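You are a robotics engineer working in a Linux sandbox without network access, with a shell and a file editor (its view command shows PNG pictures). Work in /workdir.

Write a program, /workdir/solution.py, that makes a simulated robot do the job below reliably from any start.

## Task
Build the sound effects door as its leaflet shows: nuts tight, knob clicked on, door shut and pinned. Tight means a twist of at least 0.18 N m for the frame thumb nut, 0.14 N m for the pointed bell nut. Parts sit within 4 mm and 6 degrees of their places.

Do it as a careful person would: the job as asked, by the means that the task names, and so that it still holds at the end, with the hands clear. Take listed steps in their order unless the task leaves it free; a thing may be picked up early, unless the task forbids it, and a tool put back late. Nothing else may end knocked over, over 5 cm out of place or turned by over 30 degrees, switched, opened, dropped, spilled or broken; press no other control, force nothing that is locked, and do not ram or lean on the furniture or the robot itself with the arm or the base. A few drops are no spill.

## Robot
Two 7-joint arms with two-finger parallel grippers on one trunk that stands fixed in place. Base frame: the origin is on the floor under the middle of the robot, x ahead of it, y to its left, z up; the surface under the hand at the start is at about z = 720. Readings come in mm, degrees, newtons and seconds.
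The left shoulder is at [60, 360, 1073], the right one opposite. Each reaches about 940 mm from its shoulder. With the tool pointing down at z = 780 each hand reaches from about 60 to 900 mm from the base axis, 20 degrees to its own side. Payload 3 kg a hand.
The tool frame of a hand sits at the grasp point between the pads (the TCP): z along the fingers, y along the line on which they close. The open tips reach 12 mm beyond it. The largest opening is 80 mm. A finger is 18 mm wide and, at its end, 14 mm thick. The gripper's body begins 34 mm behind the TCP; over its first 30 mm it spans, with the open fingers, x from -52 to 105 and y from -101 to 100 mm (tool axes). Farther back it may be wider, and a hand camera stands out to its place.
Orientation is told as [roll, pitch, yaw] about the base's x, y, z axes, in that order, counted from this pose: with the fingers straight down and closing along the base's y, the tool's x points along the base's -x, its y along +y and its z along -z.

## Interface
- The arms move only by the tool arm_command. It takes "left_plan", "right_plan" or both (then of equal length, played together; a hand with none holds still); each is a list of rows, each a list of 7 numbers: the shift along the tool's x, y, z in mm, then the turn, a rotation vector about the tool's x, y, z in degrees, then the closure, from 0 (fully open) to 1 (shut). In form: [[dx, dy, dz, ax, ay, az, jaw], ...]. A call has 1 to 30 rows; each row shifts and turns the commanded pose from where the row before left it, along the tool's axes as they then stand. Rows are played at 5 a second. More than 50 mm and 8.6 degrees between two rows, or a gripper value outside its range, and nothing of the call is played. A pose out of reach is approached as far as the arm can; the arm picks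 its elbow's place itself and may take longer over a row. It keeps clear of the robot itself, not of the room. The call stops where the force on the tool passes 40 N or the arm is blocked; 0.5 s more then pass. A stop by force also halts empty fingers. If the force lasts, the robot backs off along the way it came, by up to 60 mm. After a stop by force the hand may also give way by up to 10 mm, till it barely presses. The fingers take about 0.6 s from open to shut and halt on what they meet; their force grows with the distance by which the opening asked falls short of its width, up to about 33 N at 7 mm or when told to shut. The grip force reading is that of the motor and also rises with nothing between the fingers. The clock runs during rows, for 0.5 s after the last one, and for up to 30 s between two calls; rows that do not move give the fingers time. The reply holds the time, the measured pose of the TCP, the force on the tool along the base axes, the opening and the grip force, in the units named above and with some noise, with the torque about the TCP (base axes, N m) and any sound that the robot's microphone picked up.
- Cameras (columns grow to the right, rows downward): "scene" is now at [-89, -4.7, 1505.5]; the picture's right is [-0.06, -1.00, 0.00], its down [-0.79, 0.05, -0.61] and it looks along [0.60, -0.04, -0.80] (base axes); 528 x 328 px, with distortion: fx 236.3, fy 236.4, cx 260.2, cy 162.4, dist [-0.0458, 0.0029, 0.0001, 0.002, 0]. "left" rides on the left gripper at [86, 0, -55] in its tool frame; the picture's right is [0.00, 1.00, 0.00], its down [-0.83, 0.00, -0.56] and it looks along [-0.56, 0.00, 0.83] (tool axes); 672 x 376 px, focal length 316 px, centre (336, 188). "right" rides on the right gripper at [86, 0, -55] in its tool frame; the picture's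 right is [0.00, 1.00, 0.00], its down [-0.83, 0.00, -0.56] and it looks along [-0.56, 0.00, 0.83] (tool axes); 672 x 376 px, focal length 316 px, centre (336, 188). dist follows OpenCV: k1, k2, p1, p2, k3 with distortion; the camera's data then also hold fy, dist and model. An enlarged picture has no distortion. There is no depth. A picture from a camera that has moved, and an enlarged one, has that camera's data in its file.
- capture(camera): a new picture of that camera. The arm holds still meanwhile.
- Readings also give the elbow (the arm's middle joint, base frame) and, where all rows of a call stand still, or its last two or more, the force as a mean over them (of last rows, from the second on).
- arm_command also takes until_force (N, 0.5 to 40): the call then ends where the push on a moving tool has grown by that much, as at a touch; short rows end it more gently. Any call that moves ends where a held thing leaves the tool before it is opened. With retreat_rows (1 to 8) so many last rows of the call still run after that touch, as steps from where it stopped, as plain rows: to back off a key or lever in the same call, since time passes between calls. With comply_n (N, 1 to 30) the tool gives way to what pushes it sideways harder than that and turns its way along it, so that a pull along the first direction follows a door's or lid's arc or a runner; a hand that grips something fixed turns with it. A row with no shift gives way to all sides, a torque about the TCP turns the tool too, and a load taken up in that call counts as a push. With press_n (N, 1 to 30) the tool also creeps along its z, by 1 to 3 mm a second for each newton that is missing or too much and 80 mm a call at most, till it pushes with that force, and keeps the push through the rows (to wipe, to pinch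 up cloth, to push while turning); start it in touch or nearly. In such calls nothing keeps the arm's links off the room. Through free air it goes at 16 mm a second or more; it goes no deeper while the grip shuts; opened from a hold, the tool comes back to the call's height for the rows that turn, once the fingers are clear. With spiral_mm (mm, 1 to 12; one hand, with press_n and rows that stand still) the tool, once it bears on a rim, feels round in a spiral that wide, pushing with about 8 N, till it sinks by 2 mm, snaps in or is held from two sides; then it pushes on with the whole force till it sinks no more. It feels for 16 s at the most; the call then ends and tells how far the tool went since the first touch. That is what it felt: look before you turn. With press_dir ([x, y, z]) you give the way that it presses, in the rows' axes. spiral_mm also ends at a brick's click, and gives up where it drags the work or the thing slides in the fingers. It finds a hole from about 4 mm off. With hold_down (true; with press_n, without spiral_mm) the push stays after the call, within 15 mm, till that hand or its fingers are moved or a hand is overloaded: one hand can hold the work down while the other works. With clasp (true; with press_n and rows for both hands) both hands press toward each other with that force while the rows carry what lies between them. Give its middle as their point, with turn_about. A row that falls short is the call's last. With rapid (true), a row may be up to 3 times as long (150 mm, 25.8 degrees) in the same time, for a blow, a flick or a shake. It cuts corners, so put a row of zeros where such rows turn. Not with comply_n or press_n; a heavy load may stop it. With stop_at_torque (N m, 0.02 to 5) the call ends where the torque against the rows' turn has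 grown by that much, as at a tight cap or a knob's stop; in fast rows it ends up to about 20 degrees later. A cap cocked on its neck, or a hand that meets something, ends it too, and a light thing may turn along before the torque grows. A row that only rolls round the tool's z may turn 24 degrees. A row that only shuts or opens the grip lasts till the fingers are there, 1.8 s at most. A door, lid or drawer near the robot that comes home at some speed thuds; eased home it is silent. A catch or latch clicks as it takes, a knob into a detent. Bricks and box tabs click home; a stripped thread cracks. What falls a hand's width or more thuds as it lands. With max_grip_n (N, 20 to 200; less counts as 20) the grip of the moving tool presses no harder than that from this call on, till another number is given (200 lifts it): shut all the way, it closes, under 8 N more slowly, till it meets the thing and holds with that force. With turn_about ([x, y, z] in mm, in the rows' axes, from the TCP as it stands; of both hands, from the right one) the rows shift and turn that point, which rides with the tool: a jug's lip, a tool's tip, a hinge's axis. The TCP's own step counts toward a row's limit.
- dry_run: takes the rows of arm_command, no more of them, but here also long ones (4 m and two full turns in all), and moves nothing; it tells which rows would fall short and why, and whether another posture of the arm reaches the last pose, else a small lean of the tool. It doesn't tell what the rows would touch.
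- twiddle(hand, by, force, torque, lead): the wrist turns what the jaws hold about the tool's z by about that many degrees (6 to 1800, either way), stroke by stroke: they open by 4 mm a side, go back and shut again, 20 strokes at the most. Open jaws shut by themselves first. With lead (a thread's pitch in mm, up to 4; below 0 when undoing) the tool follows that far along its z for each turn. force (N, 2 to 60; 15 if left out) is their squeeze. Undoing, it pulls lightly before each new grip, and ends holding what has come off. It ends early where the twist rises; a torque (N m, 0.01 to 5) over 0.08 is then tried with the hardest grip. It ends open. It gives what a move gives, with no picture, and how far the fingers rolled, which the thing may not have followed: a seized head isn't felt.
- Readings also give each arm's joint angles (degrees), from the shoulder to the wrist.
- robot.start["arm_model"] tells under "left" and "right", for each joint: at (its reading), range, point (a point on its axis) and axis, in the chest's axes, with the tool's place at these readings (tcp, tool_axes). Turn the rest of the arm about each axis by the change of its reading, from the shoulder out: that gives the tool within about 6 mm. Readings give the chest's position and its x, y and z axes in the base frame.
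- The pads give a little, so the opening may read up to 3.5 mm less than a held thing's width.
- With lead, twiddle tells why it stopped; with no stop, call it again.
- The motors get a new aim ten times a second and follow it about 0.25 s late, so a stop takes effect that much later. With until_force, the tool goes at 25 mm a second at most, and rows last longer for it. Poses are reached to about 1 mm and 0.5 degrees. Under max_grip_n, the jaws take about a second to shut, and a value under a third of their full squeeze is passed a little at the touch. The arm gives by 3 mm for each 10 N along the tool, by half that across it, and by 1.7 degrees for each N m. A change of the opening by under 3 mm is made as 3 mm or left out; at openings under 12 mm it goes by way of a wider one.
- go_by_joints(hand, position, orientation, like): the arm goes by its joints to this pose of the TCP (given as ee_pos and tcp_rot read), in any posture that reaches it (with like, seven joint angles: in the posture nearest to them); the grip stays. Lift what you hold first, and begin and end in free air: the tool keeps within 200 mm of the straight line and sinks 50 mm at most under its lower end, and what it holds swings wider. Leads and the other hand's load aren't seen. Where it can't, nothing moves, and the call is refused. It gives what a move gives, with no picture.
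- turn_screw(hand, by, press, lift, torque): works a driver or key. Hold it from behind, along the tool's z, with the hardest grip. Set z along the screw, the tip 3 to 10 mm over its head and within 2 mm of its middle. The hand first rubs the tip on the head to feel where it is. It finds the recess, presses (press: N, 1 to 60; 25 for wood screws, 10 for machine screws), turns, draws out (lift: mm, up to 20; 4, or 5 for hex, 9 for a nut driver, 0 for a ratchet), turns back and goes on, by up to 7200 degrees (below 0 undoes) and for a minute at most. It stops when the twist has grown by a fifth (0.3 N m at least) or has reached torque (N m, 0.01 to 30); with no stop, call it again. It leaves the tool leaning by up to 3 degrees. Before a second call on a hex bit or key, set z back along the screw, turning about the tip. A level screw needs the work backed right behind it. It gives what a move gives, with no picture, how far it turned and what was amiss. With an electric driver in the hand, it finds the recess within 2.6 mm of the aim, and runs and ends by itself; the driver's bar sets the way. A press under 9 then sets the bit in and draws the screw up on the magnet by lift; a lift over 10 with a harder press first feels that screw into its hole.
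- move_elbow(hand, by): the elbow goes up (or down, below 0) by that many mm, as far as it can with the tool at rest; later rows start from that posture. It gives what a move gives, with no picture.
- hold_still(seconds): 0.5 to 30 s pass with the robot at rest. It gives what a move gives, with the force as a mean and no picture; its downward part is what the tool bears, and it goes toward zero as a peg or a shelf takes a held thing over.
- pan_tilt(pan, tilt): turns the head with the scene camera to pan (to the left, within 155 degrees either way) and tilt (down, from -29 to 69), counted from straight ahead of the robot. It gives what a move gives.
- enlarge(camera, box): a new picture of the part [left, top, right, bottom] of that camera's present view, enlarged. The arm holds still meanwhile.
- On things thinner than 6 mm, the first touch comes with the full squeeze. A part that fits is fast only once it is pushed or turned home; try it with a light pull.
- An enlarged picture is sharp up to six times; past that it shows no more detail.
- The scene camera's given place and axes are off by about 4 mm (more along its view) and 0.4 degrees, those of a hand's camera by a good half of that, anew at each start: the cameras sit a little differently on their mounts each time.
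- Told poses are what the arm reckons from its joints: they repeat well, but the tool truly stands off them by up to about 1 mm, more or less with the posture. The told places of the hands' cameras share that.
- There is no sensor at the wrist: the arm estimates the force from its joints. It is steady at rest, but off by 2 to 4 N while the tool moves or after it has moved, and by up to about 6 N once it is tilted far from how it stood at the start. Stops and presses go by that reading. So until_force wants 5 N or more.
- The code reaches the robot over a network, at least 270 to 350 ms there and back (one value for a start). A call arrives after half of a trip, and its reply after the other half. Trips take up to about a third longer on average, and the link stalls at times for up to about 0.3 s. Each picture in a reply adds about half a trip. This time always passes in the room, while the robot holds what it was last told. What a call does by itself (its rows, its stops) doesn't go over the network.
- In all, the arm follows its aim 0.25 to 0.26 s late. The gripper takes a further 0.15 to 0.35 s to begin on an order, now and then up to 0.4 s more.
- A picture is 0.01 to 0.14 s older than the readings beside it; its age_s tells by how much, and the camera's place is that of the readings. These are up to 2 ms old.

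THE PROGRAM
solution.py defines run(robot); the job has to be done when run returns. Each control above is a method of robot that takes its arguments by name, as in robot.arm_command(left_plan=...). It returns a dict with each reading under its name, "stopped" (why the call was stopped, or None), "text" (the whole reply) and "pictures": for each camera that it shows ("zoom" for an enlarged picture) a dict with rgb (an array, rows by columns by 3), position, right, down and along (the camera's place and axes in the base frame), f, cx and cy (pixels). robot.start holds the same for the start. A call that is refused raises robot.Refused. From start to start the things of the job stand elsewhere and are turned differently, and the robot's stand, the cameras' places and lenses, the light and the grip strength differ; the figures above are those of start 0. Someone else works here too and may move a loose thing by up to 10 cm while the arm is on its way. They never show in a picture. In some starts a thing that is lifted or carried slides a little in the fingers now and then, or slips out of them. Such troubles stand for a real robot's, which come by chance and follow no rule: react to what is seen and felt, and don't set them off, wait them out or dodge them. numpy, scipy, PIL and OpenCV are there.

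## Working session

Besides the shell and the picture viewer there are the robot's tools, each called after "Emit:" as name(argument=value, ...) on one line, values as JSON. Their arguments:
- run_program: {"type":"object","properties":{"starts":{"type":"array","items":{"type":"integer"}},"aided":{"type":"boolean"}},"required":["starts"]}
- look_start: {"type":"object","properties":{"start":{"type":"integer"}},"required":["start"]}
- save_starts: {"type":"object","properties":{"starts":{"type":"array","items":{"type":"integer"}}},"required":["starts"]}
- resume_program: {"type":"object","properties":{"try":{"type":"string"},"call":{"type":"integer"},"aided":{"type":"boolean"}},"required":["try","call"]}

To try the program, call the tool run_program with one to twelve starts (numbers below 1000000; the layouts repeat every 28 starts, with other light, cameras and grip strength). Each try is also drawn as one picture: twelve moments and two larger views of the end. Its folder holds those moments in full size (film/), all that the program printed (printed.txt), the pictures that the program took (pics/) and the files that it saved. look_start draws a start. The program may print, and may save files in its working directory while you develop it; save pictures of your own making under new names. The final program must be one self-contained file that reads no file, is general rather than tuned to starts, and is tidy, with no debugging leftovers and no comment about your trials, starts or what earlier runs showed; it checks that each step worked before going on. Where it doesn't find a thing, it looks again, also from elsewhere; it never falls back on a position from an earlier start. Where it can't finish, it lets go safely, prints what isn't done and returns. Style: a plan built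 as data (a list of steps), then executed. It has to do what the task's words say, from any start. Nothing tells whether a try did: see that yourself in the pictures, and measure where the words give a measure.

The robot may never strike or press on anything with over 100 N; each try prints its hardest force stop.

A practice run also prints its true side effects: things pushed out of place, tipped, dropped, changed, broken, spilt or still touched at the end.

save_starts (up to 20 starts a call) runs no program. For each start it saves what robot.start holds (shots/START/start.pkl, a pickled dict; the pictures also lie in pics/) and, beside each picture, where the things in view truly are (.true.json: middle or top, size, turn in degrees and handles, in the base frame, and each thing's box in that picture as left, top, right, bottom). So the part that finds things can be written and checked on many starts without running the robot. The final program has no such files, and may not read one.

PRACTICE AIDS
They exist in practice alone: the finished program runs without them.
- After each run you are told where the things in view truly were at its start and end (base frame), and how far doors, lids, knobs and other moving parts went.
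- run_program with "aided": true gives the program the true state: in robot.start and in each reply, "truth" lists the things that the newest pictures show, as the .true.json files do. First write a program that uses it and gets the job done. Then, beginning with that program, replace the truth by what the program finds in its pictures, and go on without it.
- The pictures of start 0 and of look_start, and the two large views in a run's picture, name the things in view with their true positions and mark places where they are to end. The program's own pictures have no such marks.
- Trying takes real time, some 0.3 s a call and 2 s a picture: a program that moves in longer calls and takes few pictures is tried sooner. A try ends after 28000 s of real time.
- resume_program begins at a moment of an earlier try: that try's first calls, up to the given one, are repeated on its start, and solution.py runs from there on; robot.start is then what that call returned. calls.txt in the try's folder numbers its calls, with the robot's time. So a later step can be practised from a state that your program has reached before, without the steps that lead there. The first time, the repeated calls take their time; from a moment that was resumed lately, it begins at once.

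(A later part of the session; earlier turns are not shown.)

```bash
cd /workdir && cat src/80* src/85*
```

```text
# ---------------------------------------------------------------- handling parts


def look_at(cell, arm, part, least=0.5):
    """Measures a part with a hand's camera, and tells whether it is where it was thought to be."""
    picture = arm.capture()
    closer = cell.enlarge(picture, part.middle(), 80) if part.kind in ROUND else []
    return not cell.measure([picture] + closer, [part], least=least)


def close_on(arm, part, grip, spin=np.eye(4)):
    tool = part.pose @ spin @ grip.tool
    stopped = any(arm.line(goal, 4, until_force=7)["stopped"] for goal in (tool @ shift(0, 0, -25), tool))
    if not stopped:
        arm.set_opening(0)
    if stopped or not grip.width - 5 < arm.opening < grip.width + 2:
        grip.cost += 1
        let_go(arm, grip)
        raise Trouble(f"the {arm.side} hand has not got the {part.name}")
    arm.load, arm.grip, arm.in_hand = part, grip, inv(grip.tool)


def let_go(arm, grip):
    arm.load = None
    arm.set_opening(grip.opening)
    arm.glide(arm.pose @ shift(0, 0, -STAND_OFF), 10)


def check_hold(cell, arm):
    if not look_at(cell, arm, arm.load):
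        raise Trouble(f"the {arm.load.name} is not seen in the {arm.side} hand")


def check_place(cell, arm, part):
    if not look_at(cell, arm, part, 0.4 if part.faint else 0.72):
        part.lose()
        raise Trouble(f"the {part.name} is not where it was")


def pick_up(cell, part, stand):
    arm = stand.arm
    arm.other.park()
    arm.set_opening(stand.grip.opening)
    arm.travel(stand.postures[0])
    part.spin(stand.symmetry)
    check_place(cell, arm, part)
    close_on(arm, part, stand.grip)
    arm.glide(shift(0, 0, LIFT) @ arm.pose, 8)
    check_hold(cell, arm)


def hand_over(cell, part, giver, taker, postures):
    giving, taking, spin = postures
    taker.arm.park()
    giver.arm.travel(giving[1])
    check_hold(cell, giver.arm)
    taker.arm.set_opening(taker.grip.opening)
    taker.arm.travel(taking[0])
    if not look_at(cell, taker.arm, part):
        taker.grip.cost += 1
        raise Trouble(f"the {taker.arm.side} hand does not see the {part.name}")
    close_on(taker.arm, part, taker.grip, spin)
    let_go(giver.arm, giver.grip)
    part.spin(spin)
    giver.arm.park()
    check_hold(cell, taker.arm)


def fetch(cell, part, way):
    """Brings a part into the last hand of a way, and returns that stand."""
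    if not cell.holder(part):
        pick_up(cell, part, way.stands[0])
    for giver, taker, postures in zip(way.stands, way.stands[1:], way.meetings):
        hand_over(cell, part, giver, taker, postures)
    return way.stands[-1]


def set_down(cell, part, stand, spot, rest):
    """Lowers a held part till it meets the table, and lets it go."""
    arm, pose = stand.arm, spot @ rest @ stand.symmetry
    arm.other.park()
    arm.travel(stand.postures[2])
    height = 8 if look_at(cell, arm, part) else 30
    arm.glide(shift(0, 0, height) @ pose @ inv(arm.in_hand))
    if not arm.line(shift(0, 0, -height) @ pose @ inv(arm.in_hand), 1.5, until_force=5)["stopped"]:
        raise Trouble(f"the {part.name} meets no table")
    part.pose, part.rest = pose, rest @ stand.symmetry
    let_go(arm, stand.grip)
    check_place(cell, arm, part)


def move_to_better_spot(cell, step, cost_as_it_lies=np.inf):
    """Tells whether a better spot for the step's part was found."""
    part, found = cell[step.part], way_to_better_spot(cell, step, cost_as_it_lies)
    if found:
        way, spot, rest = found
        set_down(cell, part, fetch(cell, part, way), spot, rest)
    return bool(found)


def sweep_clear(cell, part):
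    """Tells whether a part that no hand can grip was pushed towards open ground; it then has to be found anew."""
    found = best_sweep(cell, part)
    if not found:
        return False
    arm, postures = found
    part.sweeps += 1
    behind, pushed, away = arm.tool(postures[1:])
    arm.other.park()
    arm.set_opening(0)
    arm.travel(postures[0])
    if not arm.line(behind, 4, until_force=7)["stopped"]:
        arm.line(pushed, 4, until_force=8)
    moved = (arm.pose[:3, 3] - behind[:3, 3]) * (1, 1, 0)
    arm.glide(shift(away[:3, 3] - pushed[:3, 3]) @ arm.pose, 8)
    part.pose = shift(moved) @ part.pose
    arm.park()
    part.lose()
    return True


def put_away(cell, arm):
    """Sets a hand's load down on a free spot: lying if the hand can lay it, or else as it hangs."""
    part = arm.load
    for rest in RESTS[part.kind] + [resting(part.kind, part.pose[2, :3])]:
        spots = free_spots(cell, part, rest)
        for spot in [*spots[:12], *CHANCE.permutation(spots[12:])[:40]]:
            for stand in picks(cell, part, spot @ rest, [arm.grip]):
                if stand.arm is arm:
                    return set_down(cell, part, stand, spot, rest)
    raise Trouble(f"no free spot is found for the {part.name}")


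# ---------------------------------------------------------------- fitting parts

THREAD_PITCH, TURNS_AT_A_GO = 1.0, 1.5
# Each go at a nut: the fingers' squeeze (N), and the twist to stop at as a multiple of the one asked for.
GOES = 3 * [(15, 1.4)] + 5 * [(60, 1.4)] + 2 * [(60, 1.2)]


class Fitting:
    """The work on one step, once a hand holds its part."""

    def __init__(self, cell, step, stand):
        self.cell, self.step, self.stand, self.planned_seat = cell, step, stand, step.seat(cell)
        self.arm, self.part = stand.arm, cell[step.part]

    def tool(self, height, aside=(0, 0, 0), spin=0):
        """The tool's pose with the part so high over its seat."""
        over = shift(np.add(aside, height * Z)) @ turn(Z, spin)
        return self.step.seat(self.cell) @ over @ self.stand.symmetry @ inv(self.arm.in_hand)

    def height(self):
        return apply(inv(self.step.seat(self.cell)), self.part.pose[:3, 3])[2]

    def pictures(self, arm, closely=True):
        picture = arm.capture()
        marks = apply(self.part.pose, self.step.marks) if closely else ()
        return [picture] + [closer for mark in marks for closer in self.cell.enlarge(picture, mark, 75)]

    def measure(self, pictures):
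        """Measures the part and all that is built."""
        things = [self.part] + [thing for thing in self.cell.built() if thing is not self.part]
        unseen = self.cell.measure(pictures, things, needed=[self.part, self.cell[self.step.host], self.cell["plinth"]])
        if unseen:
            raise Trouble(f"the {unseen[0].name} is not where it should be")

    def hover(self, posts):
        """Brings the part to just over its place and measures it there."""
        watcher = self.arm.other
        watcher.park()
        self.arm.travel(self.stand.postures[0])
        watcher.travel(posts[-1])
        small = self.part.kind in ROUND
        self.measure(self.pictures(self.arm, small) + self.pictures(watcher, small))
        self.arm.glide(self.step.standing_off(self.cell) @ self.tool(self.step.depth + HOVER))
        self.arm.glide(self.tool(self.step.depth + HOVER), 8)
        pictures = self.pictures(self.arm)
        for posture in posts[::-1]:
            watcher.travel(posture)
            pictures += self.pictures(watcher)
        self.measure(pictures)

    def enter(self, down_to, force):
        self.arm.glide(self.tool(self.step.depth + 3), 3)
        return self.arm.line(self.tool(down_to), 2, until_force=force)

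    def is_in(self):
        """Whether a part that is pressed down bears on its seat, or will slide there once it is let go."""
        return -1.5 < self.height() < self.step.slides

    def release(self):
        self.part.fitted_by = self.step
        let_go(self.arm, self.stand.grip)

    def lower(self):
        """Lets a part down into its place, and wiggles it if it binds on the way."""
        self.enter(-2.5, 12)
        if 2.5 < self.height() < self.step.depth - 2:
            heights = np.arange(self.height(), -2.5, -1.0)
            self.arm.play([self.tool(height, spin=0.7 * np.sin(k * np.pi / 3)) for k, height in enumerate(heights)],
                          until_force=24)
        if not self.is_in():
            raise Trouble(f"the {self.part.name} does not go in")
        self.release()
        self.part.pose = self.step.seat(self.cell) @ self.stand.symmetry

    def hang(self):
        self.enter(-2.5, 12)
        if not self.is_in():
            raise Trouble("the door does not go onto its pintles")
        self.arm.line(door_seat(self.cell, self.cell.ajar - NEARLY_SHUT) @ inv(self.arm.in_hand), 2)
        self.release()

    def click(self):
        """Squeezes the knob home between its hand and the other hand's fingertips behind the door."""
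        worker, backer, seat, postures = self.arm, self.arm.other, self.step.seat(self.cell), self.stand.backing
        push, moved = -seat[:3, 2], seat @ inv(self.planned_seat)
        backer.set_opening(0)
        backer.travel(postures[0])
        backer.glide(shift(-8.5 * push) @ moved @ backer.tool(postures[1]), 5)
        self.enter(2, 8)
        if self.height() > 5:
            raise Trouble("the knob does not go onto its spindle")
        aims, before = {arm: arm.pose[:3, 3] for arm in (worker, backer)}, worker.reading("ft_force")
        moves, heard = {worker: 1.2 * push, backer: -1.0 * push}, None
        while not heard and (before - worker.reading("ft_force")) @ push < 34 and self.height() > -10:
            heard = self.cell.nudge(moves).get("heard")
            aims = {arm: aims[arm] + moves[arm] for arm in aims}
        self.cell.nudge({arm: ((arm.pose[:3, 3] - aims[arm]) @ push + 3 * (arm is backer)) * push for arm in aims}, 3)
        backer.glide(backer.tool(postures[0]))
        if not heard:
            raise Trouble("the knob does not click")
        self.part.fast = True
        self.release()

    def bolt(self):
        """Sets the pin into the hasp, leads the hasp over the latch and lets the pin drop through both."""
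        self.enter(PIN_SHANK - 6.5, 8)
        if self.height() > PIN_SHANK - 4.5:
            raise Trouble("the pin does not go into the hasp")
        self.cell.move(self.cell["door"], door_seat(self.cell, 0))
        latch = apply(self.cell["latch post"].pose, LATCH_EYE)
        aside = apply(inv(self.step.seat(self.cell)), latch) * (1, 1, 0)
        self.arm.line(self.tool(PIN_SHANK - 7.5, aside), 1.5, until_force=8)
        self.arm.line(self.tool(self.step.drop, aside), 2, until_force=8)
        if self.height() > self.step.drop + 2:
            raise Trouble("the pin does not go into the latch")
        self.release()
        self.part.pose = self.step.seat(self.cell) @ self.stand.symmetry

    def screw(self):
        """Sets a nut on its stud and turns it tight."""
        self.enter(2, 6)
        if self.height() > self.step.depth - 2.5:
            raise Trouble(f"the {self.part.name} does not go onto its stud")
        if self.height() < 3.5:
            self.part.in_doubt = True
            raise Trouble(f"the {self.part.name} meets no thread, so it may be upside down")
        self.part.fitted_by, self.arm.load = self.step, None
        self.tighten()

    def twiddle(self, height, turns, squeeze, torque):
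        """Turns a nut that stands so high on its stud, and tells why that stopped early, if it did.

        The hand is first set anew on the stud's axis, since it wanders while it turns.
        """
        arm = self.arm
        self.part.pose = self.step.seat(self.cell) @ shift(0, 0, height) @ self.stand.symmetry
        tool = shift(Z) @ self.part.pose @ self.stand.grip.tool
        arm.glide(frame((align(arm.pose[:3, 2], tool[:3, 2]) @ arm.pose)[:3, :3], tool[:3, 3]), 4)
        reply = self.cell.call("twiddle", hand=arm.side, by=360 * turns, force=squeeze, torque=torque,
                               lead=THREAD_PITCH if turns > 0 else -THREAD_PITCH)
        arm.jaw = 1 - arm.opening / 80
        return reply["stopped"] or ""

    def tighten(self):
        """Turns a nut that stands on its stud till its twist has twice been well over what is asked."""
        height, times_tight = self.height(), 0
        self.arm.set_opening(self.stand.grip.opening)
        self.arm.other.park()
        for squeeze, margin in GOES:
            stopped = self.twiddle(height, TURNS_AT_A_GO, squeeze, margin * self.step.torque)
            height, tight = max(height - TURNS_AT_A_GO * THREAD_PITCH, 0), "torque asked for" in stopped
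            times_tight += tight
            if times_tight == 2 or stopped and not tight:
                break
        self.part.fast = times_tight > 0
        self.release()
        if not self.part.fast:
            raise Trouble(f"the {self.part.name} does not get tight")
        self.part.pose = self.step.seat(self.cell) @ self.stand.symmetry

    def unscrew(self):
        """Turns a nut off its stud and lifts it."""
        arm, height, self.part.fast = self.arm, max(self.height(), 0), False
        arm.set_opening(self.stand.grip.opening)
        arm.other.park()
        for squeeze in [60] + 6 * [15]:
            if "come off" in self.twiddle(height, -TURNS_AT_A_GO, squeeze, 4 * self.step.torque):
                arm.set_opening(0)
                arm.load, arm.grip, self.part.fitted_by = self.part, self.stand.grip, None
                arm.in_hand = inv(arm.grip.tool)
                arm.glide(shift(0, 0, LIFT) @ arm.pose, 4)
                return check_hold(self.cell, arm)
            height += TURNS_AT_A_GO * THREAD_PITCH
        self.release()
        raise Trouble(f"the {self.part.name} does not come off")

    def carry_out(self, posts):
        self.hover(posts)
        try:
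            self.step.drive(self)
        except Trouble:
            if self.arm.load:
                self.arm.line(self.tool(self.step.depth + HOVER), 3)
            raise


# ---------------------------------------------------------------- the actions of the plan


def bring_within_reach(cell, step):
    """Moves a part to a better spot now, if it can, where it could not be fitted well from where it lies."""
    part = cell[step.part]
    with foreseeing(cell, step):
        cost = np.inf if cell.holder(part) else way_to_fit(cell, step).cost
    part.handy = cost < GOOD_ENOUGH or move_to_better_spot(cell, step, cost)
    if cell.holder(part):
        put_away(cell, cell.holder(part))
    elif not part.handy and part.sweeps < 3 and stranded(cell, step) and sweep_clear(cell, part):
        raise Trouble(f"the {part.name} had to be pushed clear")


def stranded(cell, step):
    """Whether no hand could grip a step's part where it lies, neither now nor after any of the steps before."""
    part = cell[step.part]
    for coming in PLAN[len(cell.done):PLAN.index(step) + 1]:
        with foreseeing(cell, coming):
            if picks(cell, part, part.pose):
                return False
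    return True


def look_over(cell, part):
    """Pictures of a part from wherever a hand sees it well."""
    picture = hand_view(cell, part.middle(), 280, 50)
    if picture is None:
        raise Trouble(f"no hand can see the {part.name}")
    return [picture] + cell.enlarge(picture, part.middle(), 140)


def seen_on_frame(cell, part, pictures, least=0.5):
    things = [part] + [thing for thing in cell.built() if thing is not part]
    return not cell.measure(pictures, things, needed=[part], least=least)


def is_home(cell, step):
    error = inv(step.seat(cell)) @ cell[step.part].pose
    return np.linalg.norm(apply(error, step.pivot) - step.pivot) < 3.5 and angle_between(error[:3, 2], Z) < 5


def inspect(cell, step, pictures):
    """Checks that a part sits in its place."""
    part = cell[step.part]
    if not seen_on_frame(cell, part, pictures):
        part.lose()
        raise Trouble(f"the {part.name} is not seen in its place")
    if not is_home(cell, step):
        part.fast = False
        if not step.torque:
            part.rest_as_it_is()
        raise Trouble(f"the {part.name} is not home")


def check_again(cell, step):
    """Checks that a part has stayed in its place under its nut; if not, the work goes back to that part's step."""
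    part = cell[step.part]
    part.fitted_by = step
    if not seen_on_frame(cell, part, look_over(cell, part)):
        raise Trouble(f"the {part.name} is not seen in its place")
    if is_home(cell, step):
        return
    if part.refits == 2:
        raise Trouble(f"the {part.name} does not stay in its place")
    print(f"The {part.name} has shifted under its nut and is fitted anew.")
    part.refits += 1
    first = [earlier.part for earlier in PLAN].index(step.part)
    persist(cell, take_off, PLAN[first + 1])
    del cell.done[first:]
    part.rest_as_it_is()


def found_in_place(cell, step):
    """Whether a part that was lost close to its place is there after all, or on the way in."""
    part, seat = cell[step.part], step.seat(cell)
    if np.linalg.norm(apply(seat, part.centre) - part.last_seen) > 100 or step.backed and not part.fast:
        return False
    with supposing(cell):
        part.pose = seat
        pictures = look_over(cell, part)
    for height in np.arange(0, step.depth, 5):
        part.pose, part.fitted_by = seat @ shift(0, 0, height), step
        if seen_on_frame(cell, part, pictures, CONFIRMED):
            return True
    part.pose, part.fitted_by = None, None
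    return False


def over_nut(cell, step):
    """Brings a hand over a nut that is on its stud, and returns the work on it."""
    stand = min(placings(cell, step), key=lambda stand: stand.cost, default=None)
    if not stand:
        raise Trouble(f"no hand reaches the {step.part}")
    fitting = Fitting(cell, step, stand)
    stand.arm.other.park()
    stand.arm.travel(stand.postures[0])
    if not seen_on_frame(cell, fitting.part, fitting.pictures(stand.arm)):
        fitting.part.lose()
        raise Trouble(f"the {step.part} is not seen on its stud")
    return fitting


def take_off(cell, step):
    """Takes a nut off its stud and lays it on the table."""
    nut = cell[step.part]
    nut.handy = False
    del cell.done[PLAN.index(step):]
    if nut.fitted_by:
        over_nut(cell, step).unscrew()
    if cell.holder(nut):
        put_away(cell, cell.holder(nut))


def make_room(cell, part):
    """Moves a neighbour away that keeps the hands from a part, and tells whether that was done."""
    for step in PLAN[len(cell.done):]:
        other = cell[step.part]
        if other is not part and other in cell.loose() and near_to(part.points(), other.points(), 70).any():
            with supposing(cell):
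                other.pose = None
                freed = picks(cell, part, part.pose)
            if freed and persist(cell, move_to_better_spot, step):
                return True
    return False


def fit_part(cell, step):
    part = cell[step.part]
    if part.fitted_by:
        if step.torque and not part.fast:
            over_nut(cell, step).tighten()
        return inspect(cell, step, look_over(cell, part))
    way, posts = watched_way(cell, step)
    if not way and move_to_better_spot(cell, step):
        way, posts = watched_way(cell, step)
    if not way:
        if not cell.holder(part) and not make_room(cell, part) and not sweep_clear(cell, part):
            part.lose()
        raise Trouble(f"no way was found to fit the {part.name}")
    fitting = Fitting(cell, step, way.stands[-1])
    fetch(cell, part, way)
    fitting.carry_out(posts)
    inspect(cell, step, fitting.pictures(fitting.arm) + fitting.pictures(fitting.arm.other, not step.torque))
    fitting.arm.other.park()


def door_ajar(cell):
    return -azimuth((inv(cell["hinge post"].pose) @ cell["door"].pose)[:2, 0])


def shut_door(cell, step):
    """Takes an open door by its top and swings it to."""
    door = cell["door"]
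    if door_ajar(cell) < NEARLY_SHUT + 2:
        return
    stand = min(swings(cell, door_ajar(cell)), key=lambda stand: stand.cost, default=None)
    if not stand:
        raise Trouble("no hand can shut the door")
    arm = stand.arm
    arm.other.park()
    arm.set_opening(stand.grip.opening)
    arm.travel(stand.postures[0])
    if cell.measure([arm.capture()], cell.built(), needed=[door]):
        raise Trouble("the door is not where it was")
    close_on(arm, door, stand.grip)
    start, ajar = arm.pose, door_ajar(cell)
    try:
        arm.expect_free(arm.play([door_seat(cell, angle) @ inv(door_seat(cell, ajar)) @ start
                                  for angle in np.linspace(ajar, 0.5, int(ajar / 2) + 2)[1:]]))
    finally:
        let_go(arm, stand.grip)
    if cell.measure([arm.capture()], cell.built(), needed=[door]) or door_ajar(cell) > NEARLY_SHUT + 2:
        raise Trouble("the door is not shut")
```

```bash
cd /workdir && cat src/90* src/95*
```

```text
# ---------------------------------------------------------------- the plan


@dataclass(eq=False)
class Step:
    """One step of the leaflet. A part that is fitted goes in along its own -z."""
    title: str
    part: str
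    host: str                       # what it is fitted to
    seat: object                    # its pose at the end of the step, as a function of the cell
    depth: float = 0                # how far it goes in from the first contact
    marks: tuple = ((0, 0, 0),)     # its points that make that contact
    drive: object = Fitting.lower   # how it is taken home
    action: object = fit_part
    tilt: float = 120               # how far the tool may lean from the part's axis
    lead_in: tuple = (0, 0, 35)     # from where, in its host's axes, it comes to hover over its seat
    backed: float = 0               # how far behind its seat the other hand takes the push
    torque: float = 0               # the twist (N m) from which it is tight
    drop: float = 0                 # how far short of its seat it is to be let go
    slides: float = 2.5             # from how far over its seat it gets home by itself, should it bind in the grip
    pivot: tuple = (0, 0, 0)        # round which point it has play once it is in
    play: tuple = (0.5, 0.5, 1.5, 1, 1, 0.01)

    def standing_off(self, cell):
        """The shift from where the part hovers to where it is led in from."""
        return shift(cell[self.host].pose[:3, :3] @ self.lead_in)


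def on(host, pose):
    return lambda cell: cell[host].pose @ pose


def door_seat(cell, ajar=NEARLY_SHUT):
    return cell["hinge post"].pose @ shift(PINTLE) @ turn(Z, -ajar) @ shift(-KNUCKLE)


def lintel_seat(cell):
    left, right = (apply(cell[post].pose, POST_HEIGHT * Z) for post in ("hinge post", "latch post"))
    return shift((left + right) / 2) @ turn(Z, azimuth(right - left))


def post_step(post, x):
    return Step(f"stand the {post} in its socket", post, "plinth", on("plinth", shift(x, SOCKET_Y, 0)),
                TENON_LENGTH, ((0, 0, -TENON_LENGTH),), slides=TENON_LENGTH - 3, play=(0.3, 0.3, 1.5, 0.7, 0.7, 1))


def nut_step(nut, post):
    return Step(f"tighten a thumb nut on the {post}", nut, post, on(post, shift(0, 0, POST_HEIGHT + LINTEL_HEIGHT)),
                STUD_TOP - POST_HEIGHT - LINTEL_HEIGHT, drive=Fitting.screw, tilt=NUT_LEAN, torque=0.18)


HINGED = {"pivot": KNUCKLE, "play": (0.4, 0.4, 1.5, 0.4, 0.4, 4)}
PLAN = [
    post_step("hinge post", -SOCKET_X),
    post_step("latch post", SOCKET_X),
    Step("hang the door", "door", "hinge post", lambda cell: door_seat(cell, cell.ajar),
         20.2, (KNUCKLE, KNUCKLE + HINGE_SPACING * Z), Fitting.hang, lead_in=(0, -50, 0), **HINGED),
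    Step("click the knob on", "knob", "door", on("door", SPINDLE), 9.3, drive=Fitting.click, tilt=60,
         lead_in=(0, -35, 0), backed=DOOR_BACK),
    Step("shut the door", "door", "hinge post", door_seat, drive=None, action=shut_door, **HINGED),
    Step("pin the door", "pin", "door", on("door", shift(HASP_EYE - PIN_SHANK * Z)), PIN_SHANK, drive=Fitting.bolt,
         tilt=90, lead_in=(0, 0, 20), drop=9, pivot=(0, 0, PIN_SHANK), play=(0.5, 0.5, 1.5, 3, 3, 0.01)),
    Step("lay the lintel on the posts", "lintel", "plinth", lintel_seat, STUD_TOP - POST_HEIGHT,
         ((-SOCKET_X, 0, 0), (SOCKET_X, 0, 0)), tilt=20, slides=12, play=(1, 1, 1.5, 0.5, 0.5, 0.5)),
    nut_step("first nut", "hinge post"),
    nut_step("second nut", "latch post"),
    Step("put the dome on", "dome", "lintel", on("lintel", shift(0, 0, DOME_SEAT)), BELL_STUD_TOP - DOME_SEAT,
         tilt=45, slides=10),
    Step("tighten the bell nut", "bell nut", "lintel", on("lintel", shift(0, 0, DOME_SEAT + DOME_HEIGHT)),
         BELL_STUD_TOP - DOME_SEAT - DOME_HEIGHT, drive=Fitting.screw, tilt=NUT_LEAN, torque=0.14),
    Step("have the dome centred under its nut", "dome", "lintel", on("lintel", shift(0, 0, DOME_SEAT)), drive=None,
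         action=check_again, play=(6, 6, 1.5, 0.7, 0.7, 0.01)),
]


# ---------------------------------------------------------------- carrying out the plan

TRIES = 8


def feel_hands(cell):
    """Notes what has slipped out of a hand."""
    for arm in cell.arms:
        if arm.load:
            arm.play([arm.pose] * 5)
            if arm.opening < 1.5:
                arm.load.lose()
                arm.load = None


def look_round(cell, part):
    """Finds the parts anew that a fallen one has knocked aside."""
    for other in cell.loose():
        if other is not part and not other.firm and near_to(part.points(), other.points(), 25).any():
            if cell.measure(look_over(cell, other), [other], least=CONFIRMED):
                other.lose()
                locate(cell, other, other.last_seen, fallen=True)


def recover(cell, step, afresh):
    """Takes the hands away after trouble, and finds the frame, the step's part and what has moved."""
    feel_hands(cell)
    part = cell[step.part]
    for arm in cell.arms:
        if arm.load and (afresh or arm.load is not part or part.in_doubt or not look_at(cell, arm, part)):
            put_away(cell, arm)
    if part.in_doubt:
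        part.lose()
    look_again(cell)
    for thing in cell.loose():
        thing.handy = False
    if part.pose is None and not found_in_place(cell, step):
        locate(cell, part, part.last_seen, fallen=True)
        part.faint = np.linalg.norm(part.middle() - part.last_seen) < 8
        look_round(cell, part)


def persist(cell, action, step):
    for attempt in range(TRIES):
        try:
            if attempt or cell[step.part].pose is None:
                recover(cell, step, afresh=attempt % 3 == 0)
            return action(cell, step)
        except Exception as trouble:    # a fit that breaks down on a picture calls for a new look, too
            print(f"Trouble with the step '{step.title}': {trouble}.")
    raise Trouble(f"the step '{step.title}' is given up")


def take_next_step(cell):
    """Sees to it that the parts to come stay within reach, and does a step; a check may set the work back instead."""
    count = len(cell.done)
    for coming in 2 * PLAN[count:]:
        if coming.drive and not cell[coming.part].handy:
            persist(cell, bring_within_reach, coming)
    persist(cell, PLAN[count].action, PLAN[count])
    if len(cell.done) == count:
        cell.done.append(PLAN[count])


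def prepare(cell):
    for _ in range(3):
        try:
            find_kit(cell)
            return choose_ajar(cell)
        except Exception as trouble:
            print(f"Trouble with finding the kit: {trouble}.")
    raise Trouble("the kit is not found")


def stand_down(cell):
    """Sets down what is still held and takes the hands away."""
    for _ in range(TRIES):
        try:
            feel_hands(cell)
            for arm in cell.arms:
                if arm.load:
                    put_away(cell, arm)
            return cell.park()
        except Exception as trouble:
            print(f"Trouble with clearing the hands: {trouble}.")


def run(robot):
    cell = Cell(robot)
    try:
        prepare(cell)
        while len(cell.done) < len(PLAN):
            take_next_step(cell)
    except Trouble as trouble:
        print(f"Stopping: {trouble}.")
    stand_down(cell)
    left = [step.title for step in PLAN[len(cell.done):]]
    print(f"Not done: {'; '.join(left)}." if left else "The door is built, shut and pinned.")
```

Emit:
resume_program(try="040_start175", call=517)

```text
start 175: the program ran to its end; ended at 1771 s after 35 calls; force stops 0; side effects: none; picture: runs/073_start175/film.png
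truly, at the start (base frame, mm): door plinth middle [610.0, 106.0, 740.0], turned -129.0 degrees; hinge post middle [712.0, 230.0, 741.0], turned -130.0 degrees; latch post middle [424.0, -43.0, 745.0], turned -139.0 degrees; small door middle [597.0, -156.0, 806.0], turned -118.0 degrees; lintel middle [481.0, -17.0, 746.0], turned -43.0 degrees; bell dome middle [837.0, 286.0, 729.0], turned -133.0 degrees; locking pin middle [719.0, -22.0, 727.0], turned -37.0 degrees; china door knob middle [527.0, 229.0, 733.0], turned 59.0 degrees; frame thumb nut middle [823.0, 102.0, 727.0], turned -120.0 degrees; frame thumb nut middle [443.0, 155.0, 727.0], turned -54.0 degrees; pointed bell nut middle [710.0, -91.0, 731.0], turned -38.0 degrees; slotted door rest middle [608.0, -160.0, 732.0], turned -118.0 degrees; door leaflet middle [897.0, -136.0, 853.0], turned -130.0 degrees; pin block middle [788.0, 46.0, 735.0], turned -135.0 degrees
truly, at the end (base frame, mm): door plinth middle [610.0, 106.0, 740.0], turned -129.0 degrees; hinge post middle [661.0, 154.0, 842.0], turned -129.0 degrees; latch post middle [573.0, 52.0, 842.0], turned -129.0 degrees; small door middle [606.0, 107.0, 842.0], turned -130.0 degrees; lintel middle [622.0, 97.0, 951.0], turned 51.0 degrees; bell dome middle [627.0, 100.0, 957.0], turned 177.0 degrees; locking pin middle [558.0, 63.0, 859.0], turned 54.0 degrees; china door knob middle [579.0, 92.0, 821.0], turned 50.0 degrees; frame thumb nut middle [579.0, 42.0, 951.0], turned -88.0 degrees; frame thumb nut middle [666.0, 150.0, 950.0], turned -7.0 degrees; pointed bell nut middle [622.0, 97.0, 978.0], turned -71.0 degrees
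[31] The door is built, shut and pinned.
```

```bash
cd /workdir && cat runs/073_start175/printed.txt; cat runs/073_start175/log.txt | cut -c1-220 | tail -70; cat runs/073_start175/calls.txt | tail -40 | cut -c1-200
```

```text
[31] The door is built, shut and pinned.
lens 1.0 [0.0 1.0 -2.6 0.1 -0.0 0.1]
lens 0.9895833333333333 [-1.1 0.5 -1.3 0.1 0.1 -0.1]
  [27] m0 r2 plinth 0.95 [0.5 0.7 1.0 -0.0 0.1 -0.2] | bell nut 0.00 [-0.1 -0.1 1.1 0.6 0.1 0.4] | dome 0.00 [-0.1 0.1 1.1 0.6 0.1 0.4] | first nut 0.00 [0.6 0.7 1.2 0.1 0.1 -0.5] 
== check dome call 27 t=1755 cpu=3 mem=172
  [30] m1 r2 dome 0.52 [-1.7 0.2 -1.2 -0.1 0.8 -0.1] 
[31] The door is built, shut and pinned.
== end call 31 t=1771 cpu=6 mem=172
513 1677.4 s twiddle
514 1678.8 s arm_command
515 1694.6 s twiddle
516 1695.6 s arm_command
517 1717.2 s twiddle
518 1717.5 s capture
519 1718.0 s capture
520 1719.5 s hold_still
521 1719.8 s capture
522 1723.8 s arm_command
523 1730.7 s arm_command
524 1731.7 s arm_command
525 1733.1 s pan_tilt
526 1733.4 s enlarge
527 1733.9 s enlarge
528 1734.3 s enlarge
529 1734.8 s enlarge
530 1735.3 s enlarge
531 1735.8 s enlarge
532 1736.2 s enlarge
533 1736.7 s enlarge
534 1737.2 s enlarge
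535 1739.2 s arm_command
536 1739.5 s capture
537 1740.0 s enlarge
538 1740.5 s enlarge
539 1742.3 s arm_command
540 1742.6 s capture
541 1743.1 s enlarge
542 1743.5 s enlarge
543 1751.0 s arm_command
544 1752.3 s arm_command
545 1753.9 s go_by_joints
546 1755.3 s go_by_joints
547 1755.7 s capture
548 1756.2 s enlarge
549 1761.5 s arm_command
550 1761.9 s capture
551 1762.3 s enlarge
552 1770.9 s arm_command
```

```bash
cd /workdir && cat src/70* src/45*
```

```text
# ---------------------------------------------------------------- the robot and its table

PADS = shift(0, 0, PAD_MIDDLE)
SLIDE_IN_HAND = (0.7, 0.3, 0.7, 0.7, 1.5, 0.7)
LOOSE_ON_TABLE = (6, 6, 0.7, 0.1, 0.1, 5)
FREE = (5, 5, 5, 5, 5, 5)
NEAR, WIDE, WIDEST = (1.5, 1.2, 0.8, 0.8), (5, 2.5, 1.2, 0.8), (12, 8, 5, 2.5, 1.2, 0.8)
SLIDES = (2, -2, 4, -4, 6.5, -6.5, 9, -9, 13, -13, 20, -20)
STANCE_ERROR = (1.2, 1.2, 1.2, 0.12, 0.12, 0.12)
NEARLY_SHUT = 2


class Cell:
    """The robot, the things on its table and what is known of where they are."""

    def __init__(self, robot):
        self.robot, self.readings = robot, dict(robot.start)
        self.arms = [Arm(self, side) for side in ("left", "right")]
        self.table, self.scene_lens, self.pan = None, np.eye(4), robot.start["head pan, tilt"][0]
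        self.done, self.ajar = [], NEARLY_SHUT
        self.things = {kind: Thing(kind, kind) for kind in SHAPES if kind != "thumb nut"}
        self.things.update({name: Thing(name, "thumb nut") for name in ("first nut", "second nut")})

    def __getitem__(self, name):
        return self.things[name]

    def call(self, control, **arguments):
        try:
            reply = getattr(self.robot, control)(**arguments)
        except self.robot.Refused as refusal:
            raise Trouble(f"{control} was refused: {refusal}") from None
        self.readings.update(reply)
        reply["stopped"] = reply.get("stopped") or next((key for key in reply if "out of reach" in key), None)
        for arm in self.arms:
            if arm.load:
                self.move(arm.load, arm.pose @ arm.in_hand)
        return reply

    def nudge(self, moves, rows=1):
        """Shifts the aims of both hands at once."""
        plans = {f"{arm.side}_plan": [[*(move @ arm.pose[:3, :3] / rows).tolist(), 0, 0, 0, arm.jaw]] * rows
                 for arm, move in moves.items()}
        return self.call("arm_command", **plans)

    def known(self):
        return [thing for thing in self.things.values() if thing.pose is not None]

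    def built(self):
        return [self["plinth"]] + [thing for thing in self.things.values() if thing.fitted_by]

    def companions(self, thing):
        """A thing, and what goes with it where someone moves it."""
        return {"plinth": self.built(), "door": [thing, self["door rest"]]}.get(thing.kind, [thing])

    def move(self, thing, pose):
        """Takes a thing to be at a pose, with all that is fitted to it."""
        for other in self.built()[1:]:
            if other.fitted_by.host == thing.name:
                self.move(other, pose @ inv(thing.pose) @ other.pose)
        thing.pose = pose

    def loose(self):
        return [thing for thing in self.known() if not thing.fitted_by and not self.holder(thing)]

    def holder(self, thing):
        return next((arm for arm in self.arms if arm.load is thing), None)

    def room(self, solids=(), without=()):
        """The things that no hand holds, and further solids that are given with many poses."""
        points = [thing.points() for thing in self.known() if not self.holder(thing) and thing not in without]
        points += [self.table.clutter] if self.table else []
        return Room(np.vstack(points + [skin(every(solids), 16.0), [[0, 0, 0]]]))

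    def robot_solids(self):
        return [solid for arm in self.arms for solid in single(arm.solids(arm.joints, loaded=False))]

    def zoom(self, camera, size, middle, half):
        """The data of an enlargement, whose box is kept within a picture of that size."""
        middle = np.clip(middle, half + 0.01, size - half - 0.01)
        return self.call("enlarge", camera=camera, box=np.r_[middle - half, middle + half].tolist())["pictures"]["zoom"]

    def enlarge(self, picture, point, across):
        """An enlarged picture that is about so many mm high round a point, if the point is in view."""
        local = apply(inv(picture.eye), point)
        if local[2] < 20 or not picture.shows(picture.pixels(local)):
            return []
        half = picture.size / 2 / np.clip(picture.size[1] * local[2] / (picture.f * across), 1.5, 6)
        data = self.zoom(picture.camera, picture.size, picture.pixels(local) + 0.5, half)
        return [Picture(data, picture.camera, picture.stance, picture.lens, picture.blockers)]

    def park(self):
        for arm in sorted(self.arms, key=lambda arm: -abs(arm.pose[1, 3])):
            arm.park()

    def overview(self, aside=0):
        """One sharp picture of all the table within reach, pieced together from enlargements of the scene."""
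        self.park()
        self.call("pan_tilt", pan=self.pan + aside, tilt=48)
        scene, tiles = self.robot.start["pictures"]["scene"], []
        size = np.array(scene["rgb"].shape[1::-1])
        half = size / 2 * scene["f"] / OVERVIEW_FOCUS
        for sight in map(np.array, itertools.product((0, -0.49, 0.49), (-0.12, 0.17, -0.41))):
            middle = sight * (1 + scene["dist"][0] * (sight @ sight)) * scene["f"] + (scene["cx"], scene["cy"])
            tiles.append(self.zoom("scene", size, middle, half))
        return Picture(stitched(tiles), "scene", told_pose(tiles[0]), self.scene_lens, self.robot_solids())

    def pivot(self, thing):
        """The unknown pose of a fitted part's pivot on its host; after its step it is expected right on its seat."""
        step, to_host = thing.fitted_by, inv(self[thing.fitted_by.host].pose)
        pose, seat = (to_host @ whole @ shift(step.pivot) for whole in (thing.pose, step.seat(self)))
        if step not in self.done:
            return Unknown(pose, step.play)
        spin = azimuth((inv(seat) @ pose)[:2, 0])
        spin = spin if thing.kind in ROUND + ("door",) else 180 * round(spin / 180)
        return Unknown(seat @ turn(Z, spin), np.multiply(step.play, (1, 1, 0.25, 1, 1, 1)), pose)

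    def chain(self, thing, chains, camera, doubt=1.0, slid=0):
        """The links of a thing's pose, with the freedoms that it has where it is."""
        if thing not in chains:
            arm, step = self.holder(thing), thing.fitted_by
            if arm:
                slide = np.multiply(SLIDE_IN_HAND, (doubt, 1, doubt, 1, doubt, 1))
                slide += 0 if camera == arm.side else STANCE_ERROR
                chains[thing] = [arm.pose, Unknown(PADS @ turn(Y, slid), slide), inv(PADS) @ arm.in_hand]
            elif step:
                host = self.chain(self[step.host], chains, camera)
                chains[thing] = host + [self.pivot(thing), inv(shift(step.pivot))]
            elif thing.rest is None:
                chains[thing] = [Unknown(thing.pose @ shift(thing.centre), FREE), shift(-thing.centre)]
            else:
                chains[thing] = [Unknown(thing.spot(), LOOSE_ON_TABLE), thing.rest]
        return chains[thing]

    def attempt(self, pictures, things, reaches, slid=0):
        """One fit of things to pictures: the things' chains and the shares of their edges that were found."""
        camera, chains, errors = pictures[0].camera, {}, {id(pictures[0].stance): np.eye(4)}
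        views = [(picture, [picture.stance, errors.setdefault(id(picture.stance), Unknown(np.eye(4), STANCE_ERROR)),
                            picture.lens], picture.blockers, []) for picture in pictures]
        items = [(thing.shape, self.chain(thing, chains, camera, reaches[0] / 1.5, slid)) for thing in things]
        others = [solid for thing in self.known() if thing not in things for solid in thing.solids()]
        return chains, np.array(fit(views, items, others, reaches))

    def merit(self, chains, shares):
        """How well a fit explains its pictures; a slide in a hand has to earn its keep."""
        slides = [twist(inv(PADS) @ chain[1].pose) for thing, chain in chains.items() if self.holder(thing)]
        return shares.sum() - min(0.02 * np.abs(slides).sum(), 0.2)

    def measure(self, pictures, things, needed=None, least=0.5):
        """Fits things to pictures, in the terms of the first picture's stance.

        Returns the needed things that agree too little with the pictures; if there are any, nothing changes.
        """
        chains, shares = self.attempt(pictures, things, NEAR)
        wider = [(WIDE, 0, 0.97, shares.size), (WIDEST, 0, 0.6, shares.size)]
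        wider += [(WIDE, slid, 0.8, 1) for slid in SLIDES if self.holder(things[0])]
        for reaches, slid, enough, count in wider:
            if shares[:count].min() < enough:
                other = self.attempt(pictures, things, reaches, slid)
                if self.merit(*other) > self.merit(chains, shares) + 0.02:
                    chains, shares = other
        unseen = [thing for thing, share in zip(things, shares) if share < least and thing in (needed or things)]
        if not unseen:
            moved = list(things) + (self.built() if self["plinth"] in chains else [])
            for thing, chain in [(thing, self.chain(thing, chains, pictures[0].camera)) for thing in moved]:
                thing.pose = chain_pose(chain)
                if self.holder(thing):
                    self.holder(thing).in_hand = chain_pose(chain[1:])
        return unseen


# ---------------------------------------------------------------- fitting shapes to pictures


class Unknown:
    """A pose to be refined: a guess, its spread (mm, degrees, own axes) and where else the refining may begin."""

    def __init__(self, guess, spread, begin=None):
        self.guess, self.pose = guess, guess if begin is None else begin
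        self.stiffness = np.diag(1 / np.square(np.maximum(spread, 1e-3)))


def chain_pose(chain):
    """The product of a list of poses and unknown poses."""
    pose = np.eye(4)
    for link in chain:
        pose = pose @ getattr(link, "pose", link)
    return pose


def chain_slopes(chain, points, directions):
    """How far each unknown's twist moves the points along the directions."""
    pose = np.eye(4)
    for link in chain:
        pose = pose @ getattr(link, "pose", link)
        if isinstance(link, Unknown):
            arm, along = apply(inv(pose), points), directions @ pose[:3, :3]
            yield link, np.c_[along, np.radians(np.cross(arm, along))]


class Match:
    """The visible edges of one shape in one picture, and the colour steps found near them."""

    def __init__(self, picture, eye_chain, shape, chain, solids, reach_mm):
        self.picture, self.eye_chain, self.chain = picture, eye_chain, chain
        eye, pose = chain_pose(eye_chain), chain_pose(chain)
        points, tangents, weights = shape.contour(apply(inv(pose), eye[:3, 3]))
        local = apply(inv(eye) @ pose, points)
        keep = np.flatnonzero((local[:, 2] > 20) & picture.shows(picture.pixels(local), 5))
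        self.mm = np.median(local[keep, 2]) / picture.f if len(keep) else 1.0
        stride = max(1, int(3 * self.mm / Shape.PITCH), len(keep) // 700)
        keep = keep[::stride]
        keep = keep[~hidden(apply(pose, points[keep]), eye[:3, 3], solids)]
        self.points, self.weights, self.runs = points[keep], weights[keep], np.abs(tangents[keep]).argmax(axis=1)
        if len(keep):
            self.origins = picture.pixels(local[keep])
            ahead = picture.pixels(apply(inv(eye) @ pose, self.points + 0.1 * tangents[keep]))
            self.normals = unit(ahead - self.origins)[:, ::-1] * (1, -1)
            self.reach = float(np.clip(reach_mm / self.mm, 2.5, 48))
            self.offsets, strengths = picture.edges_near(self.origins, self.normals, self.reach)
            self.trust = strengths ** 2 / (strengths ** 2 + 25) * (strengths > 2.5)
            self.trust *= np.sqrt(strengths / np.maximum(strengths[:, :1], 1e-6))

    def misses(self):
        """How far (pixels) each found step lies from where its edge is now expected."""
        local = apply(inv(chain_pose(self.eye_chain)) @ chain_pose(self.chain), self.points)
        moved = dot(self.picture.pixels(local) - self.origins, self.normals)
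        return self.offsets - moved[:, None], local

    def equations(self, narrowing):
        misses, local = self.misses()
        width = max(self.reach * narrowing, 0.8, 0.12 / self.mm)
        fits = self.trust / (1 + (misses / width) ** 2) ** 2
        pick = np.argmax(fits, axis=1)[:, None]
        miss, weight = np.take_along_axis(misses, pick, 1)[:, 0], np.take_along_axis(fits, pick, 1)[:, 0]
        eye, pose = chain_pose(self.eye_chain), chain_pose(self.chain)
        per_mm = np.c_[self.normals, -dot(self.normals, local[:, :2]) / local[:, 2]] * self.picture.f / local[:, 2:]
        points, directions = apply(pose, self.points), per_mm @ eye[:3, :3].T
        slopes = [*chain_slopes(self.chain, points, directions),
                  *chain_slopes(self.eye_chain, points, -directions)]
        noise = 0.4 + 0.15 / self.mm
        return slopes, miss, weight * self.weights * min(1.0, 150 / len(miss)) / noise ** 2

    def biases(self):
        """The errors (pixels) that all samples share: small shifts of the outline, and its swelling."""
        outward = self.origins - self.origins.mean(axis=0)
        swell = dot(outward, self.normals) / max(np.sqrt(dot(outward, outward).mean()), 1.0)
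        return np.c_[0.08 * self.normals, 0.25 * swell] / self.mm

    def agreement(self):
        """For the edges along each of the shape's axes, the weight of those found where expected, and of all."""
        close = np.abs(self.misses()[0]) < max(1.0, 0.35 / self.mm)
        found = np.any(close & (self.trust > 0.3), axis=1)
        return np.array([np.bincount(self.runs, weights, 3) for weights in (self.weights * found, self.weights)])


def share_found(matches):
    """The share of a shape's edges that were found; many edges that run one way don't outweigh the others."""
    found, expected = sum((match.agreement() for match in matches), np.zeros((2, 3)))
    fair = 1 / np.maximum(expected, 25)
    return found @ fair / max(expected @ fair, 0.4)


def fit(views, items, blockers=(), reaches=(5, 2.5, 1.2, 0.8)):
    """Refines all unknown poses so that the shapes' edges lie on the pictures' edges.

    views holds (picture, chain of its camera, solids that hide things in it alone, own items),
    items holds (shape, chain). Returns for each item the share of its edges that were found.
    """
    chains = [v[1] for v in views] + [c for v in views for _, c in v[3]] + [c for _, c in items]
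    unknowns = list({id(u): u for chain in chains for u in chain if isinstance(u, Unknown)}.values())
    column = {id(u): slice(6 * i, 6 * i + 6) for i, u in enumerate(unknowns)}
    for reach in reaches:
        solids = list(blockers) + [s for shape, chain in items for s in shape.placed(chain_pose(chain))]
        matches = [(i, Match(picture, eye_chain, shape, chain, solids + extra, reach))
                   for picture, eye_chain, extra, own in views
                   for i, (shape, chain) in enumerate(list(items) + list(own))]
        matches = [(i, match) for i, match in matches if len(match.points)]
        for narrowing in (0.8, 0.5, 0.35, 0.25, 0.2, 0.2):
            normal, pull = np.zeros((6 * len(unknowns),) * 2), np.zeros(6 * len(unknowns))
            for u in unknowns:
                normal[column[id(u)], column[id(u)]] = u.stiffness
                pull[column[id(u)]] = -u.stiffness @ twist(inv(u.guess) @ u.pose)
            for _, match in matches:
                slopes, miss, weight = match.equations(narrowing)
                rows = np.zeros((len(miss), len(pull)))
                for u, slope in slopes:
                    rows[:, column[id(u)]] += slope
                biases = match.biases()
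                shared = biases.T * weight
                weighted = rows.T * weight - (shared @ rows).T @ np.linalg.solve(np.eye(3) + shared @ biases, shared)
                normal += weighted @ rows
                pull += weighted @ miss
            step = np.linalg.solve(normal, pull)
            for u in unknowns:
                u.pose = u.pose @ from_twist(step[column[id(u)]])
    return [share_found([match for j, match in matches if j == i]) for i in range(len(items))]
```

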